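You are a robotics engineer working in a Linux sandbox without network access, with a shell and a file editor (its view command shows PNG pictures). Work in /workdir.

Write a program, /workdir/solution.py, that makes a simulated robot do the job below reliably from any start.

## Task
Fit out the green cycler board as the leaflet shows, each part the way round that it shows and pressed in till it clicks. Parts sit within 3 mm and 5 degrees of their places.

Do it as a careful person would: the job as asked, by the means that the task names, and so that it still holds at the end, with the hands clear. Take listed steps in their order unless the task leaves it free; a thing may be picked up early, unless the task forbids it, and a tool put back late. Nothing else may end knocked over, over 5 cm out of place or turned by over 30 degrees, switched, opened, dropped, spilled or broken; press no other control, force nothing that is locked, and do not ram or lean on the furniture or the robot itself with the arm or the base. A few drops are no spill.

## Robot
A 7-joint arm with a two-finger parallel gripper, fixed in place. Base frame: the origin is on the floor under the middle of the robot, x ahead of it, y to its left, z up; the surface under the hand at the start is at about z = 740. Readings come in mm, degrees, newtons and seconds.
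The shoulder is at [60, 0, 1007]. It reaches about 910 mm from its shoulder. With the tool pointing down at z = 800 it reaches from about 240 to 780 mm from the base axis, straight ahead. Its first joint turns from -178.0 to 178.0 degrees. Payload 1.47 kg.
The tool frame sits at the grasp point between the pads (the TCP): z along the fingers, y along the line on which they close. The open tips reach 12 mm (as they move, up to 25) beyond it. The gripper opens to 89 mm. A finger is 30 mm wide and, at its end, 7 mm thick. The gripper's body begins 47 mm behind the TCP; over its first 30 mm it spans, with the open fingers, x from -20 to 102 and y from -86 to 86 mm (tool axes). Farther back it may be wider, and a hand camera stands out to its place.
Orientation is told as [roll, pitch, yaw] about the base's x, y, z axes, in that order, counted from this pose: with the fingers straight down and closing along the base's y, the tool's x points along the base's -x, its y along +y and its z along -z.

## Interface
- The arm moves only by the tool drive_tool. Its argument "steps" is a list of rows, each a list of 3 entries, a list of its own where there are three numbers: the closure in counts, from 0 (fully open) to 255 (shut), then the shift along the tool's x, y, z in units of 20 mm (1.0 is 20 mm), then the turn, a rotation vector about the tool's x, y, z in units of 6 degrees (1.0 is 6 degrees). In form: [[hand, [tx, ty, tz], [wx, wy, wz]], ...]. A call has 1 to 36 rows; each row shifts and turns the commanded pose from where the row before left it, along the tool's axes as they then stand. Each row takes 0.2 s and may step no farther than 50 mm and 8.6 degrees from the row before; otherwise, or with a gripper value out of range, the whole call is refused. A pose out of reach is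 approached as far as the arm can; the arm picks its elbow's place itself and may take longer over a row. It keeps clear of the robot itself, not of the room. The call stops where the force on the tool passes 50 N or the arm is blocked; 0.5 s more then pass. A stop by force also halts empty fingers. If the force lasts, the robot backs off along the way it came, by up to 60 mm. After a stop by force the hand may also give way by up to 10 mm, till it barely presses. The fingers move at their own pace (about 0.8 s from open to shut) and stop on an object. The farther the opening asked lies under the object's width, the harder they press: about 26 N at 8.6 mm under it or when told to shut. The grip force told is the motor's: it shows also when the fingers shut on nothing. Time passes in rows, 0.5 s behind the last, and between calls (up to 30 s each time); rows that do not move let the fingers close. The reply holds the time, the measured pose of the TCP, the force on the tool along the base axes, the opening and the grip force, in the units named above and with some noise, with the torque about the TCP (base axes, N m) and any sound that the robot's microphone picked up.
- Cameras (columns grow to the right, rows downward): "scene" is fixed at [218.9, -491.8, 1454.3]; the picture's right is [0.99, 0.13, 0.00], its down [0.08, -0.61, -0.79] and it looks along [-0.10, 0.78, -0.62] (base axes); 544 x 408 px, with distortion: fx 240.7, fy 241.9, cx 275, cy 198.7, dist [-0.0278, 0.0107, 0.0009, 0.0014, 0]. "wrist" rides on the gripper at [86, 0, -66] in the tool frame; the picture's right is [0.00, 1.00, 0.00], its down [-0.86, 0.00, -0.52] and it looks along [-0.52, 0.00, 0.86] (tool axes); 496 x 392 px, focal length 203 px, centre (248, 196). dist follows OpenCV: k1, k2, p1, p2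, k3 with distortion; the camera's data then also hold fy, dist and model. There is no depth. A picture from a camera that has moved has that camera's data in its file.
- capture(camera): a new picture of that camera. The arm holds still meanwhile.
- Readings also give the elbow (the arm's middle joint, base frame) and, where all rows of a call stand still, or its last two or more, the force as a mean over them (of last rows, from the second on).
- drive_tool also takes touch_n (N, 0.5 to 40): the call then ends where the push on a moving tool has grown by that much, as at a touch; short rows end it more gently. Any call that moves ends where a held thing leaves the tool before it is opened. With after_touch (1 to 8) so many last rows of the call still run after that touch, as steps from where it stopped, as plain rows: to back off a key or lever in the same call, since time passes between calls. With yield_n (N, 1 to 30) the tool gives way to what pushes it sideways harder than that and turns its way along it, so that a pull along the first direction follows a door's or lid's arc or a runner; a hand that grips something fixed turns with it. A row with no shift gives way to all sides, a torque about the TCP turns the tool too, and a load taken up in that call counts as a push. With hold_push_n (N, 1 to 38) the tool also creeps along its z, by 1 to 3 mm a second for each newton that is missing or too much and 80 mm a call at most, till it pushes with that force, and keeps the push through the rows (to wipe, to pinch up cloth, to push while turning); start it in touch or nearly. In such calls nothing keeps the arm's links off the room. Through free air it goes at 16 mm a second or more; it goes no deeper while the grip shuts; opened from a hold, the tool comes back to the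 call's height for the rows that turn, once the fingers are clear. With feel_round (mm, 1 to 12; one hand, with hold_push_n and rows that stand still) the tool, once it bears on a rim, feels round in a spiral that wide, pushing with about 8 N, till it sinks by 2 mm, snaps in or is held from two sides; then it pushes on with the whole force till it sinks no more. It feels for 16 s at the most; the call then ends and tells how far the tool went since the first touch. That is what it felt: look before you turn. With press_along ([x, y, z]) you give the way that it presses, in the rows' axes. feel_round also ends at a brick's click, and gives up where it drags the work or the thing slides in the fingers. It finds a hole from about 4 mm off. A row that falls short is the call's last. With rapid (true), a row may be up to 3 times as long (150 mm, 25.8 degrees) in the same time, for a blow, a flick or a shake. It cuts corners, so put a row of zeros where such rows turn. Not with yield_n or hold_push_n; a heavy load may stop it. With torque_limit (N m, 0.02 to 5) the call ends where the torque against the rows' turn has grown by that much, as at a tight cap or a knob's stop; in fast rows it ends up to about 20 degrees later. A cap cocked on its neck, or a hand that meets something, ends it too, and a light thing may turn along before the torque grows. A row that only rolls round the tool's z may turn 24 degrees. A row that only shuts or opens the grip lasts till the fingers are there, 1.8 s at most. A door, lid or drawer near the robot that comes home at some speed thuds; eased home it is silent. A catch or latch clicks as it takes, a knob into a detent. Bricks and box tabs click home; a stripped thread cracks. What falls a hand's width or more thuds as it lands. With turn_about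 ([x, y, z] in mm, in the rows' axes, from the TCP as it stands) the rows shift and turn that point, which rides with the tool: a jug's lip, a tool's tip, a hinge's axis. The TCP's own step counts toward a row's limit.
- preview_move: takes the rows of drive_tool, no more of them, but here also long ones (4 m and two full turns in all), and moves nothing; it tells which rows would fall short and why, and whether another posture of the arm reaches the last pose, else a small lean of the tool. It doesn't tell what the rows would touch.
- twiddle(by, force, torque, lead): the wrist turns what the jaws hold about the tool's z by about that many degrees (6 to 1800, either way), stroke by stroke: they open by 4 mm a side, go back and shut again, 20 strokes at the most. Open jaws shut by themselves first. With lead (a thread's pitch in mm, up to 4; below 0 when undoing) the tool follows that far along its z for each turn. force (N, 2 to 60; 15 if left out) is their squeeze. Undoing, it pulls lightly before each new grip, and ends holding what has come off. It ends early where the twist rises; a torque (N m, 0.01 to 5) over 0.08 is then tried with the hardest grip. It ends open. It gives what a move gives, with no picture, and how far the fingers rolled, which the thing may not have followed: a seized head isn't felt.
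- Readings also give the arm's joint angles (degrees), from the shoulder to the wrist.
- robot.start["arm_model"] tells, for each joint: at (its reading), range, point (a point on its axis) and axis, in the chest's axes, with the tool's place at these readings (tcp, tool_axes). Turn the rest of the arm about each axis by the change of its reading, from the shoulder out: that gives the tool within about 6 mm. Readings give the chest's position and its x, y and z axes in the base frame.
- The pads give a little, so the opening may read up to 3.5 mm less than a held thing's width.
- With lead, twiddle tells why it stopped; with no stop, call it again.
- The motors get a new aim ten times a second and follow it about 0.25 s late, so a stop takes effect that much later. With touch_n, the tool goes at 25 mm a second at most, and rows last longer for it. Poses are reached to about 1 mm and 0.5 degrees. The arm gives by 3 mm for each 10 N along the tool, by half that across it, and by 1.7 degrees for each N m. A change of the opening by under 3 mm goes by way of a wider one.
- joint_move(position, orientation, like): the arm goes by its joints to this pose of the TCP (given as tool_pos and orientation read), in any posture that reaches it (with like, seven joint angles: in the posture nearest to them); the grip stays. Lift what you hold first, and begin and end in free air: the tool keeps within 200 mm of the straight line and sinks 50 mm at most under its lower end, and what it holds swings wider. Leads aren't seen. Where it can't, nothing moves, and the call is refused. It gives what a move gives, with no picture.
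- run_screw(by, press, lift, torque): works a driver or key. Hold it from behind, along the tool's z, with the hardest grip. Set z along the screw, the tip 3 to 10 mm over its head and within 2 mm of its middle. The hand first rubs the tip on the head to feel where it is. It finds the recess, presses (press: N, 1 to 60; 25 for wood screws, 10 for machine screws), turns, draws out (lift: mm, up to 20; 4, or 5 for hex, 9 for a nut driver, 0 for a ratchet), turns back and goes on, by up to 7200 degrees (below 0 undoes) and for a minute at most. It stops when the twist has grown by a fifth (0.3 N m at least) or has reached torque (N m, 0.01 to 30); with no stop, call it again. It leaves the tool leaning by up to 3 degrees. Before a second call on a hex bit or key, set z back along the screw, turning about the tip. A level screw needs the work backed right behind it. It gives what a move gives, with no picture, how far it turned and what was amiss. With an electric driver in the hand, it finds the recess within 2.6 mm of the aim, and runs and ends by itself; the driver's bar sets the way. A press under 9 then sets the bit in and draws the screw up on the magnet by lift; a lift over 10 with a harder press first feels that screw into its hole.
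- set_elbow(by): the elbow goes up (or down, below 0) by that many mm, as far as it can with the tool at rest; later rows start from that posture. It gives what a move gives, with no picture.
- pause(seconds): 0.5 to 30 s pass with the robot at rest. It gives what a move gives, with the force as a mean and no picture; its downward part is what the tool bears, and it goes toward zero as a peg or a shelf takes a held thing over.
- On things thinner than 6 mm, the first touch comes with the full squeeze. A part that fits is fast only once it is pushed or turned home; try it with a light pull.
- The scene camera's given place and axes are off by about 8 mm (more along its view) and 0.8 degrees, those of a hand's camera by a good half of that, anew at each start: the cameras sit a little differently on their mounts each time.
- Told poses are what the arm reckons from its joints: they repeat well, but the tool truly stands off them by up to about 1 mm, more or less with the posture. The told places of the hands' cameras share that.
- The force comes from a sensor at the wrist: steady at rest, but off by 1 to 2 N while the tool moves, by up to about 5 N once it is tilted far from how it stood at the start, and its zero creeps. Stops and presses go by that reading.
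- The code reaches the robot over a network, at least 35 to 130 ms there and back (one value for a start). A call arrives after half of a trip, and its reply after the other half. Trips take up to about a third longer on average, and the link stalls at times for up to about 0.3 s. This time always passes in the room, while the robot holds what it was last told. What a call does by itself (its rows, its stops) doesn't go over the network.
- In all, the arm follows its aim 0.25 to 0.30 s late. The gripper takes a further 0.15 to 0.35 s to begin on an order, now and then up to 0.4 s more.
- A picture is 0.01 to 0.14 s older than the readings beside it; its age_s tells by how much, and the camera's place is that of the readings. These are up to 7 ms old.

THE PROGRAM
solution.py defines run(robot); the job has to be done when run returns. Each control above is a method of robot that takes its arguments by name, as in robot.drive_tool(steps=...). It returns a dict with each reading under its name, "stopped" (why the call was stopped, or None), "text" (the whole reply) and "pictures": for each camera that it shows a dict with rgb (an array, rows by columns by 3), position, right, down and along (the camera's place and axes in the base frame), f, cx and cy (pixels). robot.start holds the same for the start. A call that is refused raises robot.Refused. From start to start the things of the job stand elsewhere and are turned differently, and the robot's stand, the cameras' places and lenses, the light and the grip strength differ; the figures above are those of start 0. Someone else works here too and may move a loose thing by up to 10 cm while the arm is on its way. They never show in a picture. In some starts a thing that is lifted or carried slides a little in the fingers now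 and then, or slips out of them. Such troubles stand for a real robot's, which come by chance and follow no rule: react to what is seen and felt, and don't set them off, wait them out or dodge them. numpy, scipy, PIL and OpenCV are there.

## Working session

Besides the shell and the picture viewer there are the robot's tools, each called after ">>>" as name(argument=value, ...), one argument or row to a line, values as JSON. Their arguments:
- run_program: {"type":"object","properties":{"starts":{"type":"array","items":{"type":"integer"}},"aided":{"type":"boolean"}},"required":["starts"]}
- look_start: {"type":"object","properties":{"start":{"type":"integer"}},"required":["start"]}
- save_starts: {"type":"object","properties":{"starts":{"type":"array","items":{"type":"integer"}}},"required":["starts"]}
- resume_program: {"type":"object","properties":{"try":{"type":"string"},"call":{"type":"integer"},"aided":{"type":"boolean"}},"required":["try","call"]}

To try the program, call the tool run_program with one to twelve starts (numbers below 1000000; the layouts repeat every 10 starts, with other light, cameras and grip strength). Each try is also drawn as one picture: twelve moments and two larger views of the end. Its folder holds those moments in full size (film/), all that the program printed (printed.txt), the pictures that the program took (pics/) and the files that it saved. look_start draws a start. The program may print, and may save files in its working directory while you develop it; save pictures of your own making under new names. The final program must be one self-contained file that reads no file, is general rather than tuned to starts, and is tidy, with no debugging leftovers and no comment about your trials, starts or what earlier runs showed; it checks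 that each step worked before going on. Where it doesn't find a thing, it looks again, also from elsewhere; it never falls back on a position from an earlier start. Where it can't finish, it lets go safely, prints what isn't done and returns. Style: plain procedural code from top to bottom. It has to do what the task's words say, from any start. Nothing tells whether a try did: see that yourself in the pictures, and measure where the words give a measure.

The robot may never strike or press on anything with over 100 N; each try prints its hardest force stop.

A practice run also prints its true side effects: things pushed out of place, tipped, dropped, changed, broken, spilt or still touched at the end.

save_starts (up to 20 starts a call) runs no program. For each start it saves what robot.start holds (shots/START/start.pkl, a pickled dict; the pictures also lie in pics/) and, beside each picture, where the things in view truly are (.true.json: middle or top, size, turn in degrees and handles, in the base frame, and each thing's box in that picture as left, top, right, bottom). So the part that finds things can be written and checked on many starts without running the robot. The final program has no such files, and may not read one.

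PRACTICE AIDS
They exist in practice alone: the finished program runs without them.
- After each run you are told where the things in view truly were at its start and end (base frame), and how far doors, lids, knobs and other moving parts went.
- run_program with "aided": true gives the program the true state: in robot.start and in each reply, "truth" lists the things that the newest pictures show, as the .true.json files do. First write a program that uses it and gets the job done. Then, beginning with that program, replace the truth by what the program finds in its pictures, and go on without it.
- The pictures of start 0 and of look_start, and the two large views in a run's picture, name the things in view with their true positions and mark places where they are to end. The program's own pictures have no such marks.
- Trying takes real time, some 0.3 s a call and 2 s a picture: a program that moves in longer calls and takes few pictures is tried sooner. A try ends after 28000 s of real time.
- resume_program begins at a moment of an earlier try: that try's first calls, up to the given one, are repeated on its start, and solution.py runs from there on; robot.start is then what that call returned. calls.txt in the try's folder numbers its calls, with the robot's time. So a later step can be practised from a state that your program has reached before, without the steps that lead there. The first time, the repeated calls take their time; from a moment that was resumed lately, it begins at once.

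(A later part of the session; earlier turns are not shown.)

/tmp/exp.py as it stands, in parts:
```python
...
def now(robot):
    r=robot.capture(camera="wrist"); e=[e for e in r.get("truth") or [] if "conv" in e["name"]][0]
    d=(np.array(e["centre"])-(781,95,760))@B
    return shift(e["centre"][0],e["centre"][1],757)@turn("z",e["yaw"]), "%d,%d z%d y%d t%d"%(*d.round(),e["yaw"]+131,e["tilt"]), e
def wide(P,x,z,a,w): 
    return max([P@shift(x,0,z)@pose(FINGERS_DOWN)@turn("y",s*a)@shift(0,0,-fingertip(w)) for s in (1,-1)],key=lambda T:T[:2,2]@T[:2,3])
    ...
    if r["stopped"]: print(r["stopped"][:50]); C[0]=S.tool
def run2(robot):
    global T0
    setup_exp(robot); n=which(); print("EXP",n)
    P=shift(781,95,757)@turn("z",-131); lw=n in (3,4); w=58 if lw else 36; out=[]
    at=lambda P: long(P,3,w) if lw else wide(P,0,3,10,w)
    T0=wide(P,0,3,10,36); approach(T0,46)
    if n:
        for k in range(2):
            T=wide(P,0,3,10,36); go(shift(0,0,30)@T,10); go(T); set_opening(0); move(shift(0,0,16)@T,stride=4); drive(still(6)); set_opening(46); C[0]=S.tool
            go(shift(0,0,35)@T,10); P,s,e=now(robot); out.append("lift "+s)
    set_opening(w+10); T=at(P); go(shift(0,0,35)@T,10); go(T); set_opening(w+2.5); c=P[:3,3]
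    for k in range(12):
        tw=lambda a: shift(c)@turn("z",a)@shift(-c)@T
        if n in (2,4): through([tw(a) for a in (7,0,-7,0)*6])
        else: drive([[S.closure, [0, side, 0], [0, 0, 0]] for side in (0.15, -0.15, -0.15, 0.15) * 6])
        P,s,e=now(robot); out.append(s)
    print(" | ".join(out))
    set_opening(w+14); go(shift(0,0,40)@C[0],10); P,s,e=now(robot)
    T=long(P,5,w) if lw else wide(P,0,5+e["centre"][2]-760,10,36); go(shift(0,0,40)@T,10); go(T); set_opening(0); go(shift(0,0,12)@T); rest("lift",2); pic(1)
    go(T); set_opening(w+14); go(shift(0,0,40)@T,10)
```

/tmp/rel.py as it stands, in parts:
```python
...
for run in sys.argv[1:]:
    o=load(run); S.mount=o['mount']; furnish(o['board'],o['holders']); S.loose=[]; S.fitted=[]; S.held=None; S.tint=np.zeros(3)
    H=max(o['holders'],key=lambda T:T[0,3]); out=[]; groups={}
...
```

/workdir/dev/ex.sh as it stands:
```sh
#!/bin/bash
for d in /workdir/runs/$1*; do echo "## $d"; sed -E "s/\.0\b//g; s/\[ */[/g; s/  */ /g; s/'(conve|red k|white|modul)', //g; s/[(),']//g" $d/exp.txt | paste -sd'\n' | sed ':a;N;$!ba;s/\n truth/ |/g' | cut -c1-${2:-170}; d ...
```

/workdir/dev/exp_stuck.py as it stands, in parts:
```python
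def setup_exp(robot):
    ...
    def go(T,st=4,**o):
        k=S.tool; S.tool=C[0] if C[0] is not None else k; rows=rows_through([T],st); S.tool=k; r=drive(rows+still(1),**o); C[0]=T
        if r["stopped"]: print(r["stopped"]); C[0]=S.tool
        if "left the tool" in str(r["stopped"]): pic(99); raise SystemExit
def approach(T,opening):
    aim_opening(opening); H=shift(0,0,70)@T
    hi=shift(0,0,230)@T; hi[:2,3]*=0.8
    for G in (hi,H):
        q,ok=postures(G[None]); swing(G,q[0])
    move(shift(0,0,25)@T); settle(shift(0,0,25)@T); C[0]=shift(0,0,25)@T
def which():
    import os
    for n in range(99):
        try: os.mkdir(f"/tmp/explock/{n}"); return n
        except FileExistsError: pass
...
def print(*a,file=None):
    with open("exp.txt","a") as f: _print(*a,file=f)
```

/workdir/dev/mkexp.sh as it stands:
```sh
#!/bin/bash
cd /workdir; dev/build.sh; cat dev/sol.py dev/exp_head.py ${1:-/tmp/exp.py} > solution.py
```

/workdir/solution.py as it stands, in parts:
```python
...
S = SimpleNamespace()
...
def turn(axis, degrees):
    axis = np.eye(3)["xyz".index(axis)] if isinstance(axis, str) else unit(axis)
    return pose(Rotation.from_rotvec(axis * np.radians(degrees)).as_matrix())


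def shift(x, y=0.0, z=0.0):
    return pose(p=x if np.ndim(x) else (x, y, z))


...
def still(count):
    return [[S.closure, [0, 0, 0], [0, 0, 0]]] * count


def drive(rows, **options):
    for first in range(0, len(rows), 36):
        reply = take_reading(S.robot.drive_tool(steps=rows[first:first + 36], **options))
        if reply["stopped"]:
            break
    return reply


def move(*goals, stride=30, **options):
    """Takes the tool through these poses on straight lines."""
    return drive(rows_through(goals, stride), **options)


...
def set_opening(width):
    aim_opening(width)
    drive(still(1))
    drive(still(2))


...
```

```bash
cd /workdir; sed -i "s/S.mount=o\['mount'\]; furnish/S.mount=o['mount']; S.fitted=[]; S.loose=[]; S.clutter=o['clutter']; furnish/" /tmp/rel.py; OMP_NUM_THREADS=1 python /tmp/rel.py 043_start21 043_start11 043_start31 043_start41 041_start11 2>&1 | tail -6 | cut -c1-420
```

```text
  File "/tmp/rel.py", line 16, in <module>
    near=views_round(views,HOLDER,P[:3,3],110,[(CONVERTER,Pf)])
  File "/workdir/dev/sol.py", line 815, in views_round
    plain = found[shape.paint].clip(0)
                  ^^^^^^^^^^^
AttributeError: 'types.SimpleNamespace' object has no attribute 'paint'
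```

```bash
cd /workdir; sed -i "s/near=views_round(views,HOLDER,P\[:3,3\],110,\[(CONVERTER,Pf)\])/near=[cut(v,None,None,[(CONVERTER,Pf)]) for v in views]/" /tmp/rel.py; OMP_NUM_THREADS=1 python /tmp/rel.py 043_start21 043_start11 043_start31 043_start41 041_start11 2>&1 | tail -6 | cut -c1-420
```

```text
043_start21 21(1): 46.9 102.2 -84.8 | 22(5): 47.6 102.0 -84.9 | 27(7): 47.3 101.8 -85.0 | 34(5): 47.9 101.8 -84.9 | 39(4): 47.7 101.8 -84.8 | 43(4): 47.0 101.8 -85.0 | 47(3): 47.7 102.0 -85.0 | 50(4): 47.6 101.8 -85.0 | 54(3): 47.3 102.0 -85.0
043_start11 21(1): 46.9 102.2 -84.9 | 22(4): 47.7 100.5 -86.3 | 26(5): 46.7 100.2 -85.8 | 31(3): 45.8 100.1 -84.8
043_start31 21(1): 46.8 101.9 -85.0 | 22(5): 48.2 100.2 -85.9 | 27(5): 47.8 99.9 -85.6 | 32(5): 47.4 100.4 -85.8
043_start41 21(1): 46.8 102.0 -84.9 | 30(5): 46.8 99.6 -85.3 | 35(5): 46.9 100.0 -85.0
041_start11 21(1): 46.9 102.1 -85.0 | 22(4): 46.1 102.0 -85.0 | 26(4): 45.3 101.9 -84.8 | 30(4): 48.3 101.8 -85.0 | 34(5): 48.3 101.9 -85.0 | 42(4): 47.6 101.8 -85.3 | 46(5): 47.2 102.0 -85.1 | 51(5): 47.7 101.9 -84.9 | 56(5): 47.6 101.8 -85.1 | 61(5): 47.5 101.2 -86.0 | 66(1): 48.0 102.3 -84.8 | 69(1): 44.8 102.7 -84.7 | 80(2): 46.4 104.0 -85.0
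```

```bash
cd /workdir; cp /tmp/rel.py dev/rel.py
python - <<'E'
s=open('/workdir/dev/exp_rattle.py').read()
s=s[:s.index('def run2')]+'''def run2(robot):
    global T0
    setup_exp(robot); n=which(); print("EXP",n)
    P=shift(781,95,757)@turn("z",-131); out=[]
    T0=wide(P,0,3,10,36); approach(T0,46)
    def look(tag):
        nonlocal P
        P,s,e=now(robot); out.append(tag+s); return e
    def rattle(k):
        T=wide(P,0,3,10,36); go(shift(0,0,30)@T,10); go(T); set_opening(38.5)
        for _ in range(k): drive([[S.closure, [0, side, 0], [0, 0, 0]] for side in (0.15, -0.15, -0.15, 0.15) * 6]); e=look("")
        return T,e
    def up(T): set_opening(48); C[0]=S.tool; go(shift(0,0,35)@T,10)
    def lift():
        T=wide(P,0,3,10,36); go(shift(0,0,30)@T,10); go(T); set_opening(0); move(shift(0,0,16)@T,stride=4); drive(still(6)); free=S.opening>33 and S.force[2]>-1.6
        if S.opening>33: move(shift(0,0,1)@T,stride=4)
        up(T); look("FREE " if free else "lift "); return free
    lift(); lift()
    for k in range(2):
        sign=(-1 if n%2==0 else 1)*(1 if k==0 else -1)
        if n in (0,1):
            T=wide(P,0,3,10,36); go(shift(0,0,30)@T,10); go(T); set_opening(0); go(shift(0,0,-3)@shift(12*sign*P[:3,1])@T,0.3); up(S.tool); look("drag%+d "%sign)
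        if n in (2,3):
            T=wide(P,-25,4,16,46); go(shift(0,0,30)@T,10); go(T); go(shift(20*sign*P[:3,1])@T,0.15); up(S.tool); e=look("push%+d "%sign)
            if e["tilt"]>6: break
        if n==4:
            T=wide(P,0,3,10,36); go(shift(0,0,30)@T,10); go(T); set_opening(38.5)
            for _ in range(3): drive([[S.closure, [0, y, z], [0, 0, 0]] for y,z in ((0.3,-0.25),(-0.3,0.25),(-0.3,-0.25),(0.3,0.25)) * 9]); look("big ")
            up(T)
        T,e=rattle(3); up(T)
        if e["tilt"]>6 or lift(): break
    print(" | ".join(out))
'''
s=s.replace('"%d,%d z%d y%d t%d"','"%d/%d z%d y%d t%d"')
open('/tmp/exp.py','w').write(s)
E
cp /tmp/exp.py dev/exp_rattle2.py; rm -rf /tmp/explock; mkdir /tmp/explock; cat dev/sol.py dev/exp_stuck.py /tmp/exp.py > solution.py; python -c "import solution"
```

```text
(no output)
```

>>> run_program(
  starts=[1,11,21,31,41],
  aided=true,
)

```text
start 1: the program ran to its end; ended at 163 s after 94 calls; force stops 1, the hardest at 50 N; side effects: none; picture: runs/044_start1/film.png
truly, at the start (base frame, mm): blue relay middle [334.0, 633.0, 758.0], turned 33.0 degrees; red fuse middle [397.0, 209.0, 744.0], turned -90.0 degrees; terminal block middle [775.0, 19.0, 753.0], turned -172.0 degrees; grey relay middle [145.0, 472.0, 758.0], turned -175.0 degrees; yellow fuse middle [377.0, 254.0, 748.0], turned -26.0 degrees; terminal block middle [369.0, 157.0, 753.0], turned -145.0 degrees; grey relay middle [325.0, 197.0, 758.0], turned 172.0 degrees; blue fuse middle [377.0, 395.0, 748.0], turned -168.0 degrees; terminal block middle [431.0, 139.0, 753.0], turned -72.0 degrees; blue relay middle [279.0, 271.0, 758.0], turned 164.0 degrees; green fuse middle [384.0, 544.0, 744.0], turned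 -112.0 degrees; terminal block middle [493.0, 94.0, 753.0], turned -147.0 degrees; converter module middle [781.0, 95.0, 760.0], turned -131.0 degrees; display module middle [508.0, 16.0, 750.0], turned -59.0 degrees; red knob middle [698.0, -6.0, 765.0], turned -10.0 degrees; white knob middle [665.0, -25.0, 765.0], turned -27.0 degrees
truly, at the end (base frame, mm): blue relay middle [334.0, 633.0, 758.0], turned 33.0 degrees; red fuse middle [397.0, 209.0, 744.0], turned -90.0 degrees; grey relay middle [145.0, 472.0, 758.0], turned -175.0 degrees; yellow fuse middle [377.0, 254.0, 748.0], turned -26.0 degrees; terminal block middle [369.0, 157.0, 753.0], turned -145.0 degrees; grey relay middle [325.0, 197.0, 758.0], turned 172.0 degrees; blue fuse middle [377.0, 395.0, 748.0], turned -168.0 degrees; terminal block middle [431.0, 139.0, 753.0], turned -72.0 degrees; blue relay middle [279.0, 271.0, 758.0], turned 164.0 degrees; green fuse middle [384.0, 544.0, 744.0], turned -112.0 degrees; terminal block middle [493.0, 94.0, 753.0], turned -147.0 degrees; converter module middle [754.0, 60.0, 767.0], turned -138.0 degrees; display module middle [508.0, 16.0, 750.0], turned -59.0 degrees; red knob middle [640.0, -23.0, 765.0], turned -10.0 degrees; white knob middle [624.0, -35.0, 765.0], turned -42.0 degrees; heat sink middle [809.0, 202.0, 751.0], turned 104.0 degrees

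start 11: the program ran to its end; ended at 120 s after 61 calls; force stops 0; side effects: none; picture: runs/044_start11/film.png
truly, at the start (base frame, mm): blue relay middle [334.0, 633.0, 758.0], turned 33.0 degrees; red fuse middle [397.0, 209.0, 744.0], turned -90.0 degrees; terminal block middle [775.0, 19.0, 753.0], turned -172.0 degrees; grey relay middle [145.0, 472.0, 758.0], turned -175.0 degrees; yellow fuse middle [377.0, 254.0, 748.0], turned -26.0 degrees; terminal block middle [369.0, 157.0, 753.0], turned -145.0 degrees; grey relay middle [325.0, 197.0, 758.0], turned 172.0 degrees; blue fuse middle [377.0, 395.0, 748.0], turned -168.0 degrees; terminal block middle [431.0, 139.0, 753.0], turned -72.0 degrees; blue relay middle [279.0, 271.0, 758.0], turned 164.0 degrees; green fuse middle [384.0, 544.0, 744.0], turned -112.0 degrees; terminal block middle [493.0, 94.0, 753.0], turned -147.0 degrees; converter module middle [781.0, 95.0, 760.0], turned -131.0 degrees; display module middle [508.0, 16.0, 750.0], turned -59.0 degrees; red knob middle [698.0, -6.0, 765.0], turned -10.0 degrees; white knob middle [665.0, -25.0, 765.0], turned -27.0 degrees
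truly, at the end (base frame, mm): blue relay middle [334.0, 633.0, 758.0], turned 33.0 degrees; red fuse middle [397.0, 209.0, 744.0], turned -90.0 degrees; terminal block middle [775.0, 19.0, 753.0], turned -172.0 degrees; grey relay middle [145.0, 472.0, 758.0], turned -175.0 degrees; yellow fuse middle [377.0, 254.0, 748.0], turned -26.0 degrees; terminal block middle [369.0, 157.0, 753.0], turned -145.0 degrees; grey relay middle [325.0, 197.0, 758.0], turned 172.0 degrees; blue fuse middle [377.0, 395.0, 748.0], turned -168.0 degrees; terminal block middle [431.0, 139.0, 753.0], turned -72.0 degrees; blue relay middle [279.0, 271.0, 758.0], turned 164.0 degrees; green fuse middle [384.0, 544.0, 744.0], turned -112.0 degrees; terminal block middle [493.0, 94.0, 753.0], turned -147.0 degrees; converter module middle [778.0, 103.0, 760.0], turned -132.0 degrees; display module middle [508.0, 16.0, 750.0], turned -59.0 degrees; red knob middle [670.0, -20.0, 765.0], turned -54.0 degrees; white knob middle [639.0, -17.0, 765.0], turned -29.0 degrees

start 21: the program ran to its end; ended at 77 s after 37 calls; force stops 0; side effects: none; picture: runs/044_start21/film.png
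truly, at the start (base frame, mm): blue relay middle [334.0, 633.0, 758.0], turned 33.0 degrees; red fuse middle [397.0, 209.0, 744.0], turned -90.0 degrees; terminal block middle [775.0, 19.0, 753.0], turned -172.0 degrees; grey relay middle [145.0, 472.0, 758.0], turned -175.0 degrees; yellow fuse middle [377.0, 254.0, 748.0], turned -26.0 degrees; terminal block middle [369.0, 157.0, 753.0], turned -145.0 degrees; grey relay middle [325.0, 197.0, 758.0], turned 172.0 degrees; blue fuse middle [377.0, 395.0, 748.0], turned -168.0 degrees; terminal block middle [431.0, 139.0, 753.0], turned -72.0 degrees; blue relay middle [279.0, 271.0, 758.0], turned 164.0 degrees; green fuse middle [384.0, 544.0, 744.0], turned -112.0 degrees; terminal block middle [493.0, 94.0, 753.0], turned -147.0 degrees; converter module middle [781.0, 95.0, 760.0], turned -131.0 degrees; display module middle [508.0, 16.0, 750.0], turned -59.0 degrees; red knob middle [698.0, -6.0, 765.0], turned -10.0 degrees; white knob middle [665.0, -25.0, 765.0], turned -27.0 degrees
truly, at the end (base frame, mm): red fuse middle [397.0, 209.0, 744.0], turned -90.0 degrees; terminal block middle [779.0, 14.0, 753.0], turned -151.0 degrees; grey relay middle [145.0, 472.0, 758.0], turned -175.0 degrees; yellow fuse middle [377.0, 254.0, 748.0], turned -26.0 degrees; terminal block middle [369.0, 157.0, 753.0], turned -145.0 degrees; grey relay middle [325.0, 197.0, 758.0], turned 172.0 degrees; blue fuse middle [377.0, 395.0, 748.0], turned -168.0 degrees; terminal block middle [431.0, 139.0, 753.0], turned -72.0 degrees; blue relay middle [279.0, 271.0, 758.0], turned 164.0 degrees; terminal block middle [493.0, 94.0, 753.0], turned -147.0 degrees; converter module middle [783.0, 83.0, 764.0], turned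 -138.0 degrees; display module middle [508.0, 16.0, 750.0], turned -59.0 degrees; red knob middle [663.0, -29.0, 765.0], turned -48.0 degrees; white knob middle [633.0, -26.0, 765.0], turned -40.0 degrees; heat sink middle [809.0, 202.0, 751.0], turned 104.0 degrees; module holder middle [679.0, 52.0, 752.0], turned -53.0 degrees

start 31: the program ran to its end; ended at 151 s after 91 calls; force stops 3, the hardest at 50 N; side effects: none; picture: runs/044_start31/film.png
truly, at the start (base frame, mm): blue relay middle [334.0, 633.0, 758.0], turned 33.0 degrees; red fuse middle [397.0, 209.0, 744.0], turned -90.0 degrees; terminal block middle [775.0, 19.0, 753.0], turned -172.0 degrees; grey relay middle [145.0, 472.0, 758.0], turned -175.0 degrees; yellow fuse middle [377.0, 254.0, 748.0], turned -26.0 degrees; terminal block middle [369.0, 157.0, 753.0], turned -145.0 degrees; grey relay middle [325.0, 197.0, 758.0], turned 172.0 degrees; blue fuse middle [377.0, 395.0, 748.0], turned -168.0 degrees; terminal block middle [431.0, 139.0, 753.0], turned -72.0 degrees; blue relay middle [279.0, 271.0, 758.0], turned 164.0 degrees; green fuse middle [384.0, 544.0, 744.0], turned -112.0 degrees; terminal block middle [493.0, 94.0, 753.0], turned -147.0 degrees; converter module middle [781.0, 95.0, 760.0], turned -131.0 degrees; display module middle [508.0, 16.0, 750.0], turned -59.0 degrees; red knob middle [698.0, -6.0, 765.0], turned -10.0 degrees; white knob middle [665.0, -25.0, 765.0], turned -27.0 degrees
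truly, at the end (base frame, mm): blue relay middle [334.0, 633.0, 758.0], turned 33.0 degrees; red fuse middle [397.0, 209.0, 744.0], turned -90.0 degrees; terminal block middle [777.0, 17.0, 753.0], turned -166.0 degrees; grey relay middle [145.0, 472.0, 758.0], turned -175.0 degrees; yellow fuse middle [377.0, 254.0, 748.0], turned -26.0 degrees; terminal block middle [369.0, 157.0, 753.0], turned -145.0 degrees; grey relay middle [325.0, 197.0, 758.0], turned 172.0 degrees; blue fuse middle [377.0, 395.0, 748.0], turned -168.0 degrees; terminal block middle [431.0, 139.0, 753.0], turned -72.0 degrees; blue relay middle [279.0, 271.0, 758.0], turned 164.0 degrees; terminal block middle [493.0, 94.0, 753.0], turned -147.0 degrees; converter module middle [775.0, 94.0, 760.0], turned -134.0 degrees; display module middle [508.0, 16.0, 750.0], turned -59.0 degrees; red knob middle [643.0, -42.0, 765.0], turned -56.0 degrees; white knob middle [628.0, -29.0, 765.0], turned -27.0 degrees; heat sink middle [809.0, 202.0, 751.0], turned 104.0 degrees

start 41: the program ran to its end; ended at 118 s after 65 calls; force stops 1, the hardest at 50 N; side effects: none; picture: runs/044_start41/film.png
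truly, at the start (base frame, mm): blue relay middle [334.0, 633.0, 758.0], turned 33.0 degrees; red fuse middle [397.0, 209.0, 744.0], turned -90.0 degrees; terminal block middle [775.0, 19.0, 753.0], turned -172.0 degrees; grey relay middle [145.0, 472.0, 758.0], turned -175.0 degrees; yellow fuse middle [377.0, 254.0, 748.0], turned -26.0 degrees; terminal block middle [369.0, 157.0, 753.0], turned -145.0 degrees; grey relay middle [325.0, 197.0, 758.0], turned 172.0 degrees; blue fuse middle [377.0, 395.0, 748.0], turned -168.0 degrees; terminal block middle [431.0, 139.0, 753.0], turned -72.0 degrees; blue relay middle [279.0, 271.0, 758.0], turned 164.0 degrees; green fuse middle [384.0, 544.0, 744.0], turned -112.0 degrees; terminal block middle [493.0, 94.0, 753.0], turned -147.0 degrees; converter module middle [781.0, 95.0, 760.0], turned -131.0 degrees; display module middle [508.0, 16.0, 750.0], turned -59.0 degrees; red knob middle [698.0, -6.0, 765.0], turned -10.0 degrees; white knob middle [665.0, -25.0, 765.0], turned -27.0 degrees
truly, at the end (base frame, mm): blue relay middle [334.0, 633.0, 758.0], turned 33.0 degrees; red fuse middle [397.0, 209.0, 744.0], turned -90.0 degrees; terminal block middle [779.0, 14.0, 753.0], turned -156.0 degrees; grey relay middle [145.0, 472.0, 758.0], turned -175.0 degrees; yellow fuse middle [377.0, 254.0, 748.0], turned -26.0 degrees; terminal block middle [369.0, 157.0, 753.0], turned -145.0 degrees; grey relay middle [325.0, 197.0, 758.0], turned 172.0 degrees; blue fuse middle [377.0, 395.0, 748.0], turned -168.0 degrees; terminal block middle [431.0, 139.0, 753.0], turned -72.0 degrees; blue relay middle [279.0, 271.0, 758.0], turned 164.0 degrees; green fuse middle [384.0, 544.0, 744.0], turned -112.0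 degrees; terminal block middle [493.0, 94.0, 753.0], turned -147.0 degrees; converter module middle [780.0, 98.0, 760.0], turned -133.0 degrees; display module middle [508.0, 16.0, 750.0], turned -59.0 degrees; red knob middle [657.0, -30.0, 765.0], turned -56.0 degrees; white knob middle [639.0, -22.0, 765.0], turned -31.0 degrees
```

```bash
cd /workdir; dev/ex.sh 044 420 | grep -v "left the tool"
```

```text
## /workdir/runs/044_start1
EXP 1
 115 #-1 > stopped in row 4: F passed its limit at 50 N the readings are from af None [2.1 0.4 0.2] 36
stopped in row 4: the force on the tool passed its limit at 50 N the readings are from after the stop; the commanded pose is now the measured one
lift 0/-1 z0 y-1 t0 | lift 0/1 z0 y-2 t0 | drag+1 7/0 z0 y-2 t0 | 6/-4 z1 y-3 t2 | 6/-4 z0 y-3 t0 | 6/-5 z1 y-3 t1 | lift 5/-6 z1 y-3 t1 | drag-1 6/-10 z2 y-4 t1 | 5/-11 z0 y-4 t1 | 5/-11 z0 y-4 t2 | 6/-11 z2 y-4 t1 | FREE 6/-44 z7 y-7 t0
## /workdir/runs/044_start11
EXP 2
lift 1/4 z0 y-1 t0 | lift 1/6 z0 y-2 t0 | push-1 -8/6 z4 y-1 t6 | -8/4 z0 y-1 t0 | -10/4 z0 y-1 t0 | -8/4 z0 y-1 t0 | FREE -8/4 z0 y-1 t0
## /workdir/runs/044_start21
EXP 3
lift -1/2 z0 y-1 t0 | lift 2/2 z0 y-3 t0 | push+1 10/-7 z4 y-7 t8
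## /workdir/runs/044_start31
EXP 0
 51 #-1 > stopped in row 30: F passed its limit at 50 N the readings are from a None [-1.3 1.4 2.7] 36
stopped in row 30: the force on the tool passed its limit at 50 N the readings are from after the stop; the commanded pose is now the measured one
 74 #-1 > stopped in row 8: F passed its limit at 50 N the readings are from af None [-0.3 0. 0.4] 38.5
 106 #-1 > stopped in row 17: F passed its limit at 50 N the readings are from a None [-2.7 -1. 3.9] 36
stopped in row 17: the force on the tool passed its limit at 50 N the readings are from after the stop; the commanded pose is now the measured one
lift 1/1 z0 y0 t0 | lift 0/4 z0 y0 t0 | drag-1 -11/2 z0 y0 t0 | -12/1 z3 y-1 t2 | -12/-2 z1 y-2 t0 | -11/-4 z2 y-2 t1 | lift -11/-5 z0 y-2 t0 | drag+1 -8/-6 z0 y-2 t0 | -9/-6 z0 y-2 t1 | -9/-6 z1 y-2 t1 | -9/-6 z2 y-2 t0 | lift -4/-5 z0 y-3 t0
## /workdir/runs/044_start41
EXP 4
 48 #-1 > stopped in row 2: F passed its limit at 50 N the readings are from af None [-0.2 -0.6 2.3] 38.4
lift 1/1 z0 y-1 t0 | lift -1/5 z0 y-2 t0 | big -1/-2 z2 y-2 t5 | big -2/2 z3 y-3 t8 | big -1/1 z0 y-2 t0 | -2/2 z0 y-2 t0 | -2/2 z0 y-2 t0 | -3/1 z0 y-2 t0 | FREE -3/1 z0 y-2 t0
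```

```bash
cd /workdir
python - <<'E'
s=open('/workdir/dev/exp_rattle2.py').read()
s=s[:s.index('    lift(); lift()')]+'''    lift(); lift()
    for k in range(3):
        sign=(-1 if n%2 else 1)*(-1)**k; w=41 if n==2 else 46; gap=(w-36)/2; far=6 if n==2 else 10; st=0.3 if n==4 else 0.15
        T=wide(P,-25,4,16,46) if n==3 else wide(P,0,3,10,36); go(shift(0,0,30)@T,10); go(T); set_opening(w); ey=P[:3,1]*sign
        go(shift((gap-1)*ey)@T); go(shift((gap+far)*ey)@T,st); look("sway%+d "%sign)
        go(shift((far-gap+1)*ey)@T); go(shift(-gap*ey)@T,st); go(T); up(T); e=look("back ")
        if e["tilt"]>6 or lift(): break
    print(" | ".join(out))
'''
open('/tmp/exp.py','w').write(s)
E
cp /tmp/exp.py dev/exp_rattle3.py; rm -rf /tmp/explock; mkdir /tmp/explock; cat dev/sol.py dev/exp_stuck.py /tmp/exp.py > solution.py; python -c "import solution"
```

```text
(no output)
```

>>> run_program(
  starts=[1,11,21,31,41],
  aided=true,
)

```text
start 1: the program ran to its end; ended at 199 s after 107 calls; force stops 0; side effects: none; picture: runs/045_start1/film.png
truly, at the start (base frame, mm): blue relay middle [334.0, 633.0, 758.0], turned 33.0 degrees; red fuse middle [397.0, 209.0, 744.0], turned -90.0 degrees; terminal block middle [775.0, 19.0, 753.0], turned -172.0 degrees; grey relay middle [145.0, 472.0, 758.0], turned -175.0 degrees; yellow fuse middle [377.0, 254.0, 748.0], turned -26.0 degrees; terminal block middle [369.0, 157.0, 753.0], turned -145.0 degrees; grey relay middle [325.0, 197.0, 758.0], turned 172.0 degrees; blue fuse middle [377.0, 395.0, 748.0], turned -168.0 degrees; terminal block middle [431.0, 139.0, 753.0], turned -72.0 degrees; blue relay middle [279.0, 271.0, 758.0], turned 164.0 degrees; green fuse middle [384.0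, 544.0, 744.0], turned -112.0 degrees; terminal block middle [493.0, 94.0, 753.0], turned -147.0 degrees; converter module middle [781.0, 95.0, 760.0], turned -131.0 degrees; display module middle [508.0, 16.0, 750.0], turned -59.0 degrees; red knob middle [698.0, -6.0, 765.0], turned -10.0 degrees; white knob middle [665.0, -25.0, 765.0], turned -27.0 degrees
truly, at the end (base frame, mm): blue relay middle [334.0, 633.0, 758.0], turned 33.0 degrees; red fuse middle [397.0, 209.0, 744.0], turned -90.0 degrees; terminal block middle [779.0, 15.0, 753.0], turned -153.0 degrees; grey relay middle [145.0, 472.0, 758.0], turned -175.0 degrees; yellow fuse middle [377.0, 254.0, 748.0], turned -26.0 degrees; terminal block middle [369.0, 157.0, 753.0], turned -145.0 degrees; grey relay middle [325.0, 197.0, 758.0], turned 172.0 degrees; blue fuse middle [377.0, 395.0, 748.0], turned -168.0 degrees; terminal block middle [431.0, 139.0, 753.0], turned -72.0 degrees; blue relay middle [279.0, 271.0, 758.0], turned 164.0 degrees; green fuse middle [384.0, 544.0, 744.0], turned -112.0 degrees; terminal block middle [493.0, 94.0, 753.0], turned -147.0 degrees; converter module middle [783.0, 91.0, 760.0], turned -141.0 degrees; display module middle [508.0, 16.0, 750.0], turned -59.0 degrees; red knob middle [629.0, 1.0, 765.0], turned 27.0 degrees; white knob middle [620.0, -17.0, 765.0], turned -29.0 degrees

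start 11: the program ran to its end; ended at 188 s after 107 calls; force stops 0; side effects: none; picture: runs/045_start11/film.png
truly, at the start (base frame, mm): blue relay middle [334.0, 633.0, 758.0], turned 33.0 degrees; red fuse middle [397.0, 209.0, 744.0], turned -90.0 degrees; terminal block middle [775.0, 19.0, 753.0], turned -172.0 degrees; grey relay middle [145.0, 472.0, 758.0], turned -175.0 degrees; yellow fuse middle [377.0, 254.0, 748.0], turned -26.0 degrees; terminal block middle [369.0, 157.0, 753.0], turned -145.0 degrees; grey relay middle [325.0, 197.0, 758.0], turned 172.0 degrees; blue fuse middle [377.0, 395.0, 748.0], turned -168.0 degrees; terminal block middle [431.0, 139.0, 753.0], turned -72.0 degrees; blue relay middle [279.0, 271.0, 758.0], turned 164.0 degrees; green fuse middle [384.0, 544.0, 744.0], turned -112.0 degrees; terminal block middle [493.0, 94.0, 753.0], turned -147.0 degrees; converter module middle [781.0, 95.0, 760.0], turned -131.0 degrees; display module middle [508.0, 16.0, 750.0], turned -59.0 degrees; red knob middle [698.0, -6.0, 765.0], turned -10.0 degrees; white knob middle [665.0, -25.0, 765.0], turned -27.0 degrees
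truly, at the end (base frame, mm): blue relay middle [334.0, 633.0, 758.0], turned 33.0 degrees; red fuse middle [397.0, 209.0, 744.0], turned -90.0 degrees; terminal block middle [780.0, 14.0, 753.0], turned -149.0 degrees; grey relay middle [145.0, 472.0, 758.0], turned -175.0 degrees; yellow fuse middle [377.0, 254.0, 748.0], turned -26.0 degrees; terminal block middle [369.0, 157.0, 753.0], turned -145.0 degrees; grey relay middle [325.0, 197.0, 758.0], turned 172.0 degrees; blue fuse middle [377.0, 395.0, 748.0], turned -168.0 degrees; terminal block middle [431.0, 139.0, 753.0], turned -72.0 degrees; blue relay middle [279.0, 271.0, 758.0], turned 164.0 degrees; green fuse middle [384.0, 544.0, 744.0], turned -112.0 degrees; terminal block middle [493.0, 94.0, 753.0], turned -147.0 degrees; converter module middle [782.0, 107.0, 762.0], turned -134.0 degrees; display module middle [508.0, 16.0, 750.0], turned -59.0 degrees; red knob middle [646.0, -16.0, 765.0], turned -58.0 degrees; white knob middle [631.0, -4.0, 765.0], turned -28.0 degrees

start 21: the program ran to its end; ended at 244 s after 114 calls; force stops 0; side effects: none; picture: runs/045_start21/film.png
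truly, at the start (base frame, mm): blue relay middle [334.0, 633.0, 758.0], turned 33.0 degrees; red fuse middle [397.0, 209.0, 744.0], turned -90.0 degrees; terminal block middle [775.0, 19.0, 753.0], turned -172.0 degrees; grey relay middle [145.0, 472.0, 758.0], turned -175.0 degrees; yellow fuse middle [377.0, 254.0, 748.0], turned -26.0 degrees; terminal block middle [369.0, 157.0, 753.0], turned -145.0 degrees; grey relay middle [325.0, 197.0, 758.0], turned 172.0 degrees; blue fuse middle [377.0, 395.0, 748.0], turned -168.0 degrees; terminal block middle [431.0, 139.0, 753.0], turned -72.0 degrees; blue relay middle [279.0, 271.0, 758.0], turned 164.0 degrees; green fuse middle [384.0, 544.0, 744.0], turned -112.0 degrees; terminal block middle [493.0, 94.0, 753.0], turned -147.0 degrees; converter module middle [781.0, 95.0, 760.0], turned -131.0 degrees; display module middle [508.0, 16.0, 750.0], turned -59.0 degrees; red knob middle [698.0, -6.0, 765.0], turned -10.0 degrees; white knob middle [665.0, -25.0, 765.0], turned -27.0 degrees
truly, at the end (base frame, mm): red fuse middle [397.0, 209.0, 744.0], turned -90.0 degrees; terminal block middle [779.0, 14.0, 753.0], turned -150.0 degrees; grey relay middle [145.0, 472.0, 758.0], turned -175.0 degrees; yellow fuse middle [377.0, 254.0, 748.0], turned -26.0 degrees; terminal block middle [369.0, 157.0, 753.0], turned -145.0 degrees; grey relay middle [325.0, 197.0, 758.0], turned 172.0 degrees; blue fuse middle [377.0, 395.0, 748.0], turned -168.0 degrees; terminal block middle [431.0, 139.0, 753.0], turned -72.0 degrees; blue relay middle [279.0, 271.0, 758.0], turned 164.0 degrees; terminal block middle [493.0, 94.0, 753.0], turned -147.0 degrees; converter module middle [779.0, 95.0, 760.0], turned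 -138.0 degrees; display module middle [508.0, 16.0, 750.0], turned -59.0 degrees; red knob middle [634.0, -20.0, 765.0], turned -58.0 degrees; white knob middle [616.0, -11.0, 765.0], turned -34.0 degrees; heat sink middle [809.0, 202.0, 751.0], turned 104.0 degrees; module holder middle [678.0, 60.0, 752.0], turned -53.0 degrees

start 31: the program ran to its end; ended at 167 s after 84 calls; force stops 0; side effects: none; picture: runs/045_start31/film.png
truly, at the start (base frame, mm): blue relay middle [334.0, 633.0, 758.0], turned 33.0 degrees; red fuse middle [397.0, 209.0, 744.0], turned -90.0 degrees; terminal block middle [775.0, 19.0, 753.0], turned -172.0 degrees; grey relay middle [145.0, 472.0, 758.0], turned -175.0 degrees; yellow fuse middle [377.0, 254.0, 748.0], turned -26.0 degrees; terminal block middle [369.0, 157.0, 753.0], turned -145.0 degrees; grey relay middle [325.0, 197.0, 758.0], turned 172.0 degrees; blue fuse middle [377.0, 395.0, 748.0], turned -168.0 degrees; terminal block middle [431.0, 139.0, 753.0], turned -72.0 degrees; blue relay middle [279.0, 271.0, 758.0], turned 164.0 degrees; green fuse middle [384.0, 544.0, 744.0], turned -112.0 degrees; terminal block middle [493.0, 94.0, 753.0], turned -147.0 degrees; converter module middle [781.0, 95.0, 760.0], turned -131.0 degrees; display module middle [508.0, 16.0, 750.0], turned -59.0 degrees; red knob middle [698.0, -6.0, 765.0], turned -10.0 degrees; white knob middle [665.0, -25.0, 765.0], turned -27.0 degrees
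truly, at the end (base frame, mm): blue relay middle [334.0, 633.0, 758.0], turned 33.0 degrees; red fuse middle [397.0, 209.0, 744.0], turned -90.0 degrees; terminal block middle [778.0, 15.0, 753.0], turned -158.0 degrees; grey relay middle [145.0, 472.0, 758.0], turned -175.0 degrees; yellow fuse middle [377.0, 254.0, 748.0], turned -26.0 degrees; terminal block middle [369.0, 157.0, 753.0], turned -145.0 degrees; grey relay middle [325.0, 197.0, 758.0], turned 172.0 degrees; blue fuse middle [377.0, 395.0, 748.0], turned -168.0 degrees; terminal block middle [431.0, 139.0, 753.0], turned -72.0 degrees; blue relay middle [279.0, 271.0, 758.0], turned 164.0 degrees; terminal block middle [493.0, 94.0, 753.0], turned -147.0 degrees; converter module middle [778.0, 100.0, 760.0], turned -138.0 degrees; display module middle [508.0, 16.0, 750.0], turned -59.0 degrees; red knob middle [654.0, -31.0, 765.0], turned -52.0 degrees; white knob middle [634.0, -30.0, 765.0], turned -31.0 degrees; heat sink middle [809.0, 202.0, 751.0], turned 104.0 degrees

start 41: the program ran to its end; ended at 220 s after 112 calls; force stops 2, the hardest at 50 N; side effects: none; picture: runs/045_start41/film.png
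truly, at the start (base frame, mm): blue relay middle [334.0, 633.0, 758.0], turned 33.0 degrees; red fuse middle [397.0, 209.0, 744.0], turned -90.0 degrees; terminal block middle [775.0, 19.0, 753.0], turned -172.0 degrees; grey relay middle [145.0, 472.0, 758.0], turned -175.0 degrees; yellow fuse middle [377.0, 254.0, 748.0], turned -26.0 degrees; terminal block middle [369.0, 157.0, 753.0], turned -145.0 degrees; grey relay middle [325.0, 197.0, 758.0], turned 172.0 degrees; blue fuse middle [377.0, 395.0, 748.0], turned -168.0 degrees; terminal block middle [431.0, 139.0, 753.0], turned -72.0 degrees; blue relay middle [279.0, 271.0, 758.0], turned 164.0 degrees; green fuse middle [384.0, 544.0, 744.0], turned -112.0 degrees; terminal block middle [493.0, 94.0, 753.0], turned -147.0 degrees; converter module middle [781.0, 95.0, 760.0], turned -131.0 degrees; display module middle [508.0, 16.0, 750.0], turned -59.0 degrees; red knob middle [698.0, -6.0, 765.0], turned -10.0 degrees; white knob middle [665.0, -25.0, 765.0], turned -27.0 degrees
truly, at the end (base frame, mm): blue relay middle [334.0, 633.0, 758.0], turned 33.0 degrees; red fuse middle [397.0, 209.0, 744.0], turned -90.0 degrees; terminal block middle [778.0, 16.0, 753.0], turned -164.0 degrees; grey relay middle [145.0, 472.0, 758.0], turned -175.0 degrees; yellow fuse middle [377.0, 254.0, 748.0], turned -26.0 degrees; terminal block middle [369.0, 157.0, 753.0], turned -145.0 degrees; grey relay middle [325.0, 197.0, 758.0], turned 172.0 degrees; blue fuse middle [377.0, 395.0, 748.0], turned -168.0 degrees; terminal block middle [431.0, 139.0, 753.0], turned -72.0 degrees; blue relay middle [279.0, 271.0, 758.0], turned 164.0 degrees; green fuse middle [384.0, 544.0, 744.0], turned -112.0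 degrees; terminal block middle [493.0, 94.0, 753.0], turned -147.0 degrees; converter module middle [777.0, 98.0, 760.0], turned -135.0 degrees; display module middle [508.0, 16.0, 750.0], turned -59.0 degrees; red knob middle [646.0, -20.0, 765.0], turned -53.0 degrees; white knob middle [631.0, -7.0, 765.0], turned -51.0 degrees
```

```bash
cd /workdir; dev/ex.sh 045 420 | grep -v "left the tool"
```

```text
## /workdir/runs/045_start1
EXP 2
lift 1/-1 z0 y-1 t0 | lift 1/4 z0 y-2 t0 | sway+1 7/0 z2 y-4 t2 | back -1/-3 z1 y-4 t1 | lift 0/-1 z3 y-4 t0 | sway-1 -4/-3 z0 y-3 t0 | back 0/-4 z0 y-5 t0 | lift 1/-1 z0 y-7 t0 | sway+1 6/-3 z0 y-8 t0 | back 2/-2 z0 y-7 t0 | lift 4/-1 z0 y-10 t0
## /workdir/runs/045_start11
EXP 4
lift -7/0 z0 y-1 t0 | lift -7/10 z0 y-1 t0 | sway+1 4/6 z0 y-4 t0 | back -7/7 z0 y-1 t0 | lift -6/9 z0 y-2 t0 | sway-1 -16/11 z0 y0 t0 | back -6/8 z0 y-3 t0 | lift -5/12 z0 y-4 t0 | sway+1 6/8 z0 y-6 t0 | back -8/11 z2 y-3 t1 | lift -8/9 z2 y-3 t1
## /workdir/runs/045_start21
EXP 0
lift 0/0 z0 y-2 t0 | lift -1/5 z0 y-2 t0 | sway+1 8/2 z2 y-6 t2 | back -2/1 z2 y-4 t0 | lift -4/-1 z1 y-4 t1 | sway-1 -11/0 z0 y-3 t0 | back -4/-1 z0 y-4 t0 | lift -1/-2 z0 y-6 t0 | sway+1 3/-3 z0 y-7 t0 | back 0/-1 z0 y-7 t0 | lift -1/-1 z0 y-7 t0
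## /workdir/runs/045_start31
EXP 1
lift -1/2 z0 y-1 t0 | lift -1/7 z0 y-1 t0 | sway-1 -16/4 z0 y0 t0 | back -2/1 z4 y-3 t4 | lift -4/1 z0 y-7 t0 | sway+1 2/1 z0 y-7 t0 | back -5/1 z0 y-7 t0 | FREE -6/1 z0 y-7 t0
## /workdir/runs/045_start41
EXP 3
 71 #-1 > stopped in row 6: F passed its limit at 50 N the readings are from af None [0.4 -1.2 2. ] 44.8
stopped in row 6: the force on the tool passed its limit at 50 N the readings are from after the stop; the commanded pose is now the measured one
 179 #-1 > stopped in row 11: F passed its limit at 50 N the readings are from a None [-0.4 -0.5 1.8] 46
stopped in row 11: the force on the tool passed its limit at 50 N the readings are from after the stop; the commanded pose is now the measured one
lift 0/0 z0 y-1 t0 | lift 1/1 z0 y-2 t0 | sway-1 -13/1 z1 y-2 t0 | back -6/0 z2 y-3 t1 | lift -5/1 z0 y-3 t0 | sway+1 -1/0 z0 y-4 t0 | back -3/0 z2 y-4 t1 | lift -3/-1 z0 y-5 t0 | sway-1 -6/-1 z0 y-4 t0 | back -6/-1 z0 y-4 t0 | lift -5/-1 z0 y-4 t0
```

```bash
cd /workdir
python - <<'E'
s=open('/workdir/dev/exp_rattle2.py').read()
s=s[:s.index('    lift(); lift()')]+'''    lift(); lift()
    y,z,w=[(3,4,38.5),(4,6,38.5),(6,5,38.5),(6,6,41),(8,7,42)][n]; y/=20; z/=20; print(y,z,w)
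    for k in range(2):
        T=wide(P,0,3,10,36); go(shift(0,0,30)@T,10); go(T); set_opening(w)
        for _ in range(5):
            r=drive([[S.closure, [0, a, b], [0, 0, 0]] for a,b in ((y,-z),(-y,z),(-y,-z),(y,z)) * 9]); e=look("")
            if r["stopped"]: C[0]=S.tool; go(T)
            if e["tilt"]>8: break
        up(T)
        if e["tilt"]>8 or lift(): break
    print(" | ".join(out))
'''
open('/tmp/exp.py','w').write(s)
E
cp /tmp/exp.py dev/exp_rattle4.py; rm -rf /tmp/explock; mkdir /tmp/explock; cat dev/sol.py dev/exp_stuck.py /tmp/exp.py > solution.py; python -c "import solution"
```

```text
(no output)
```

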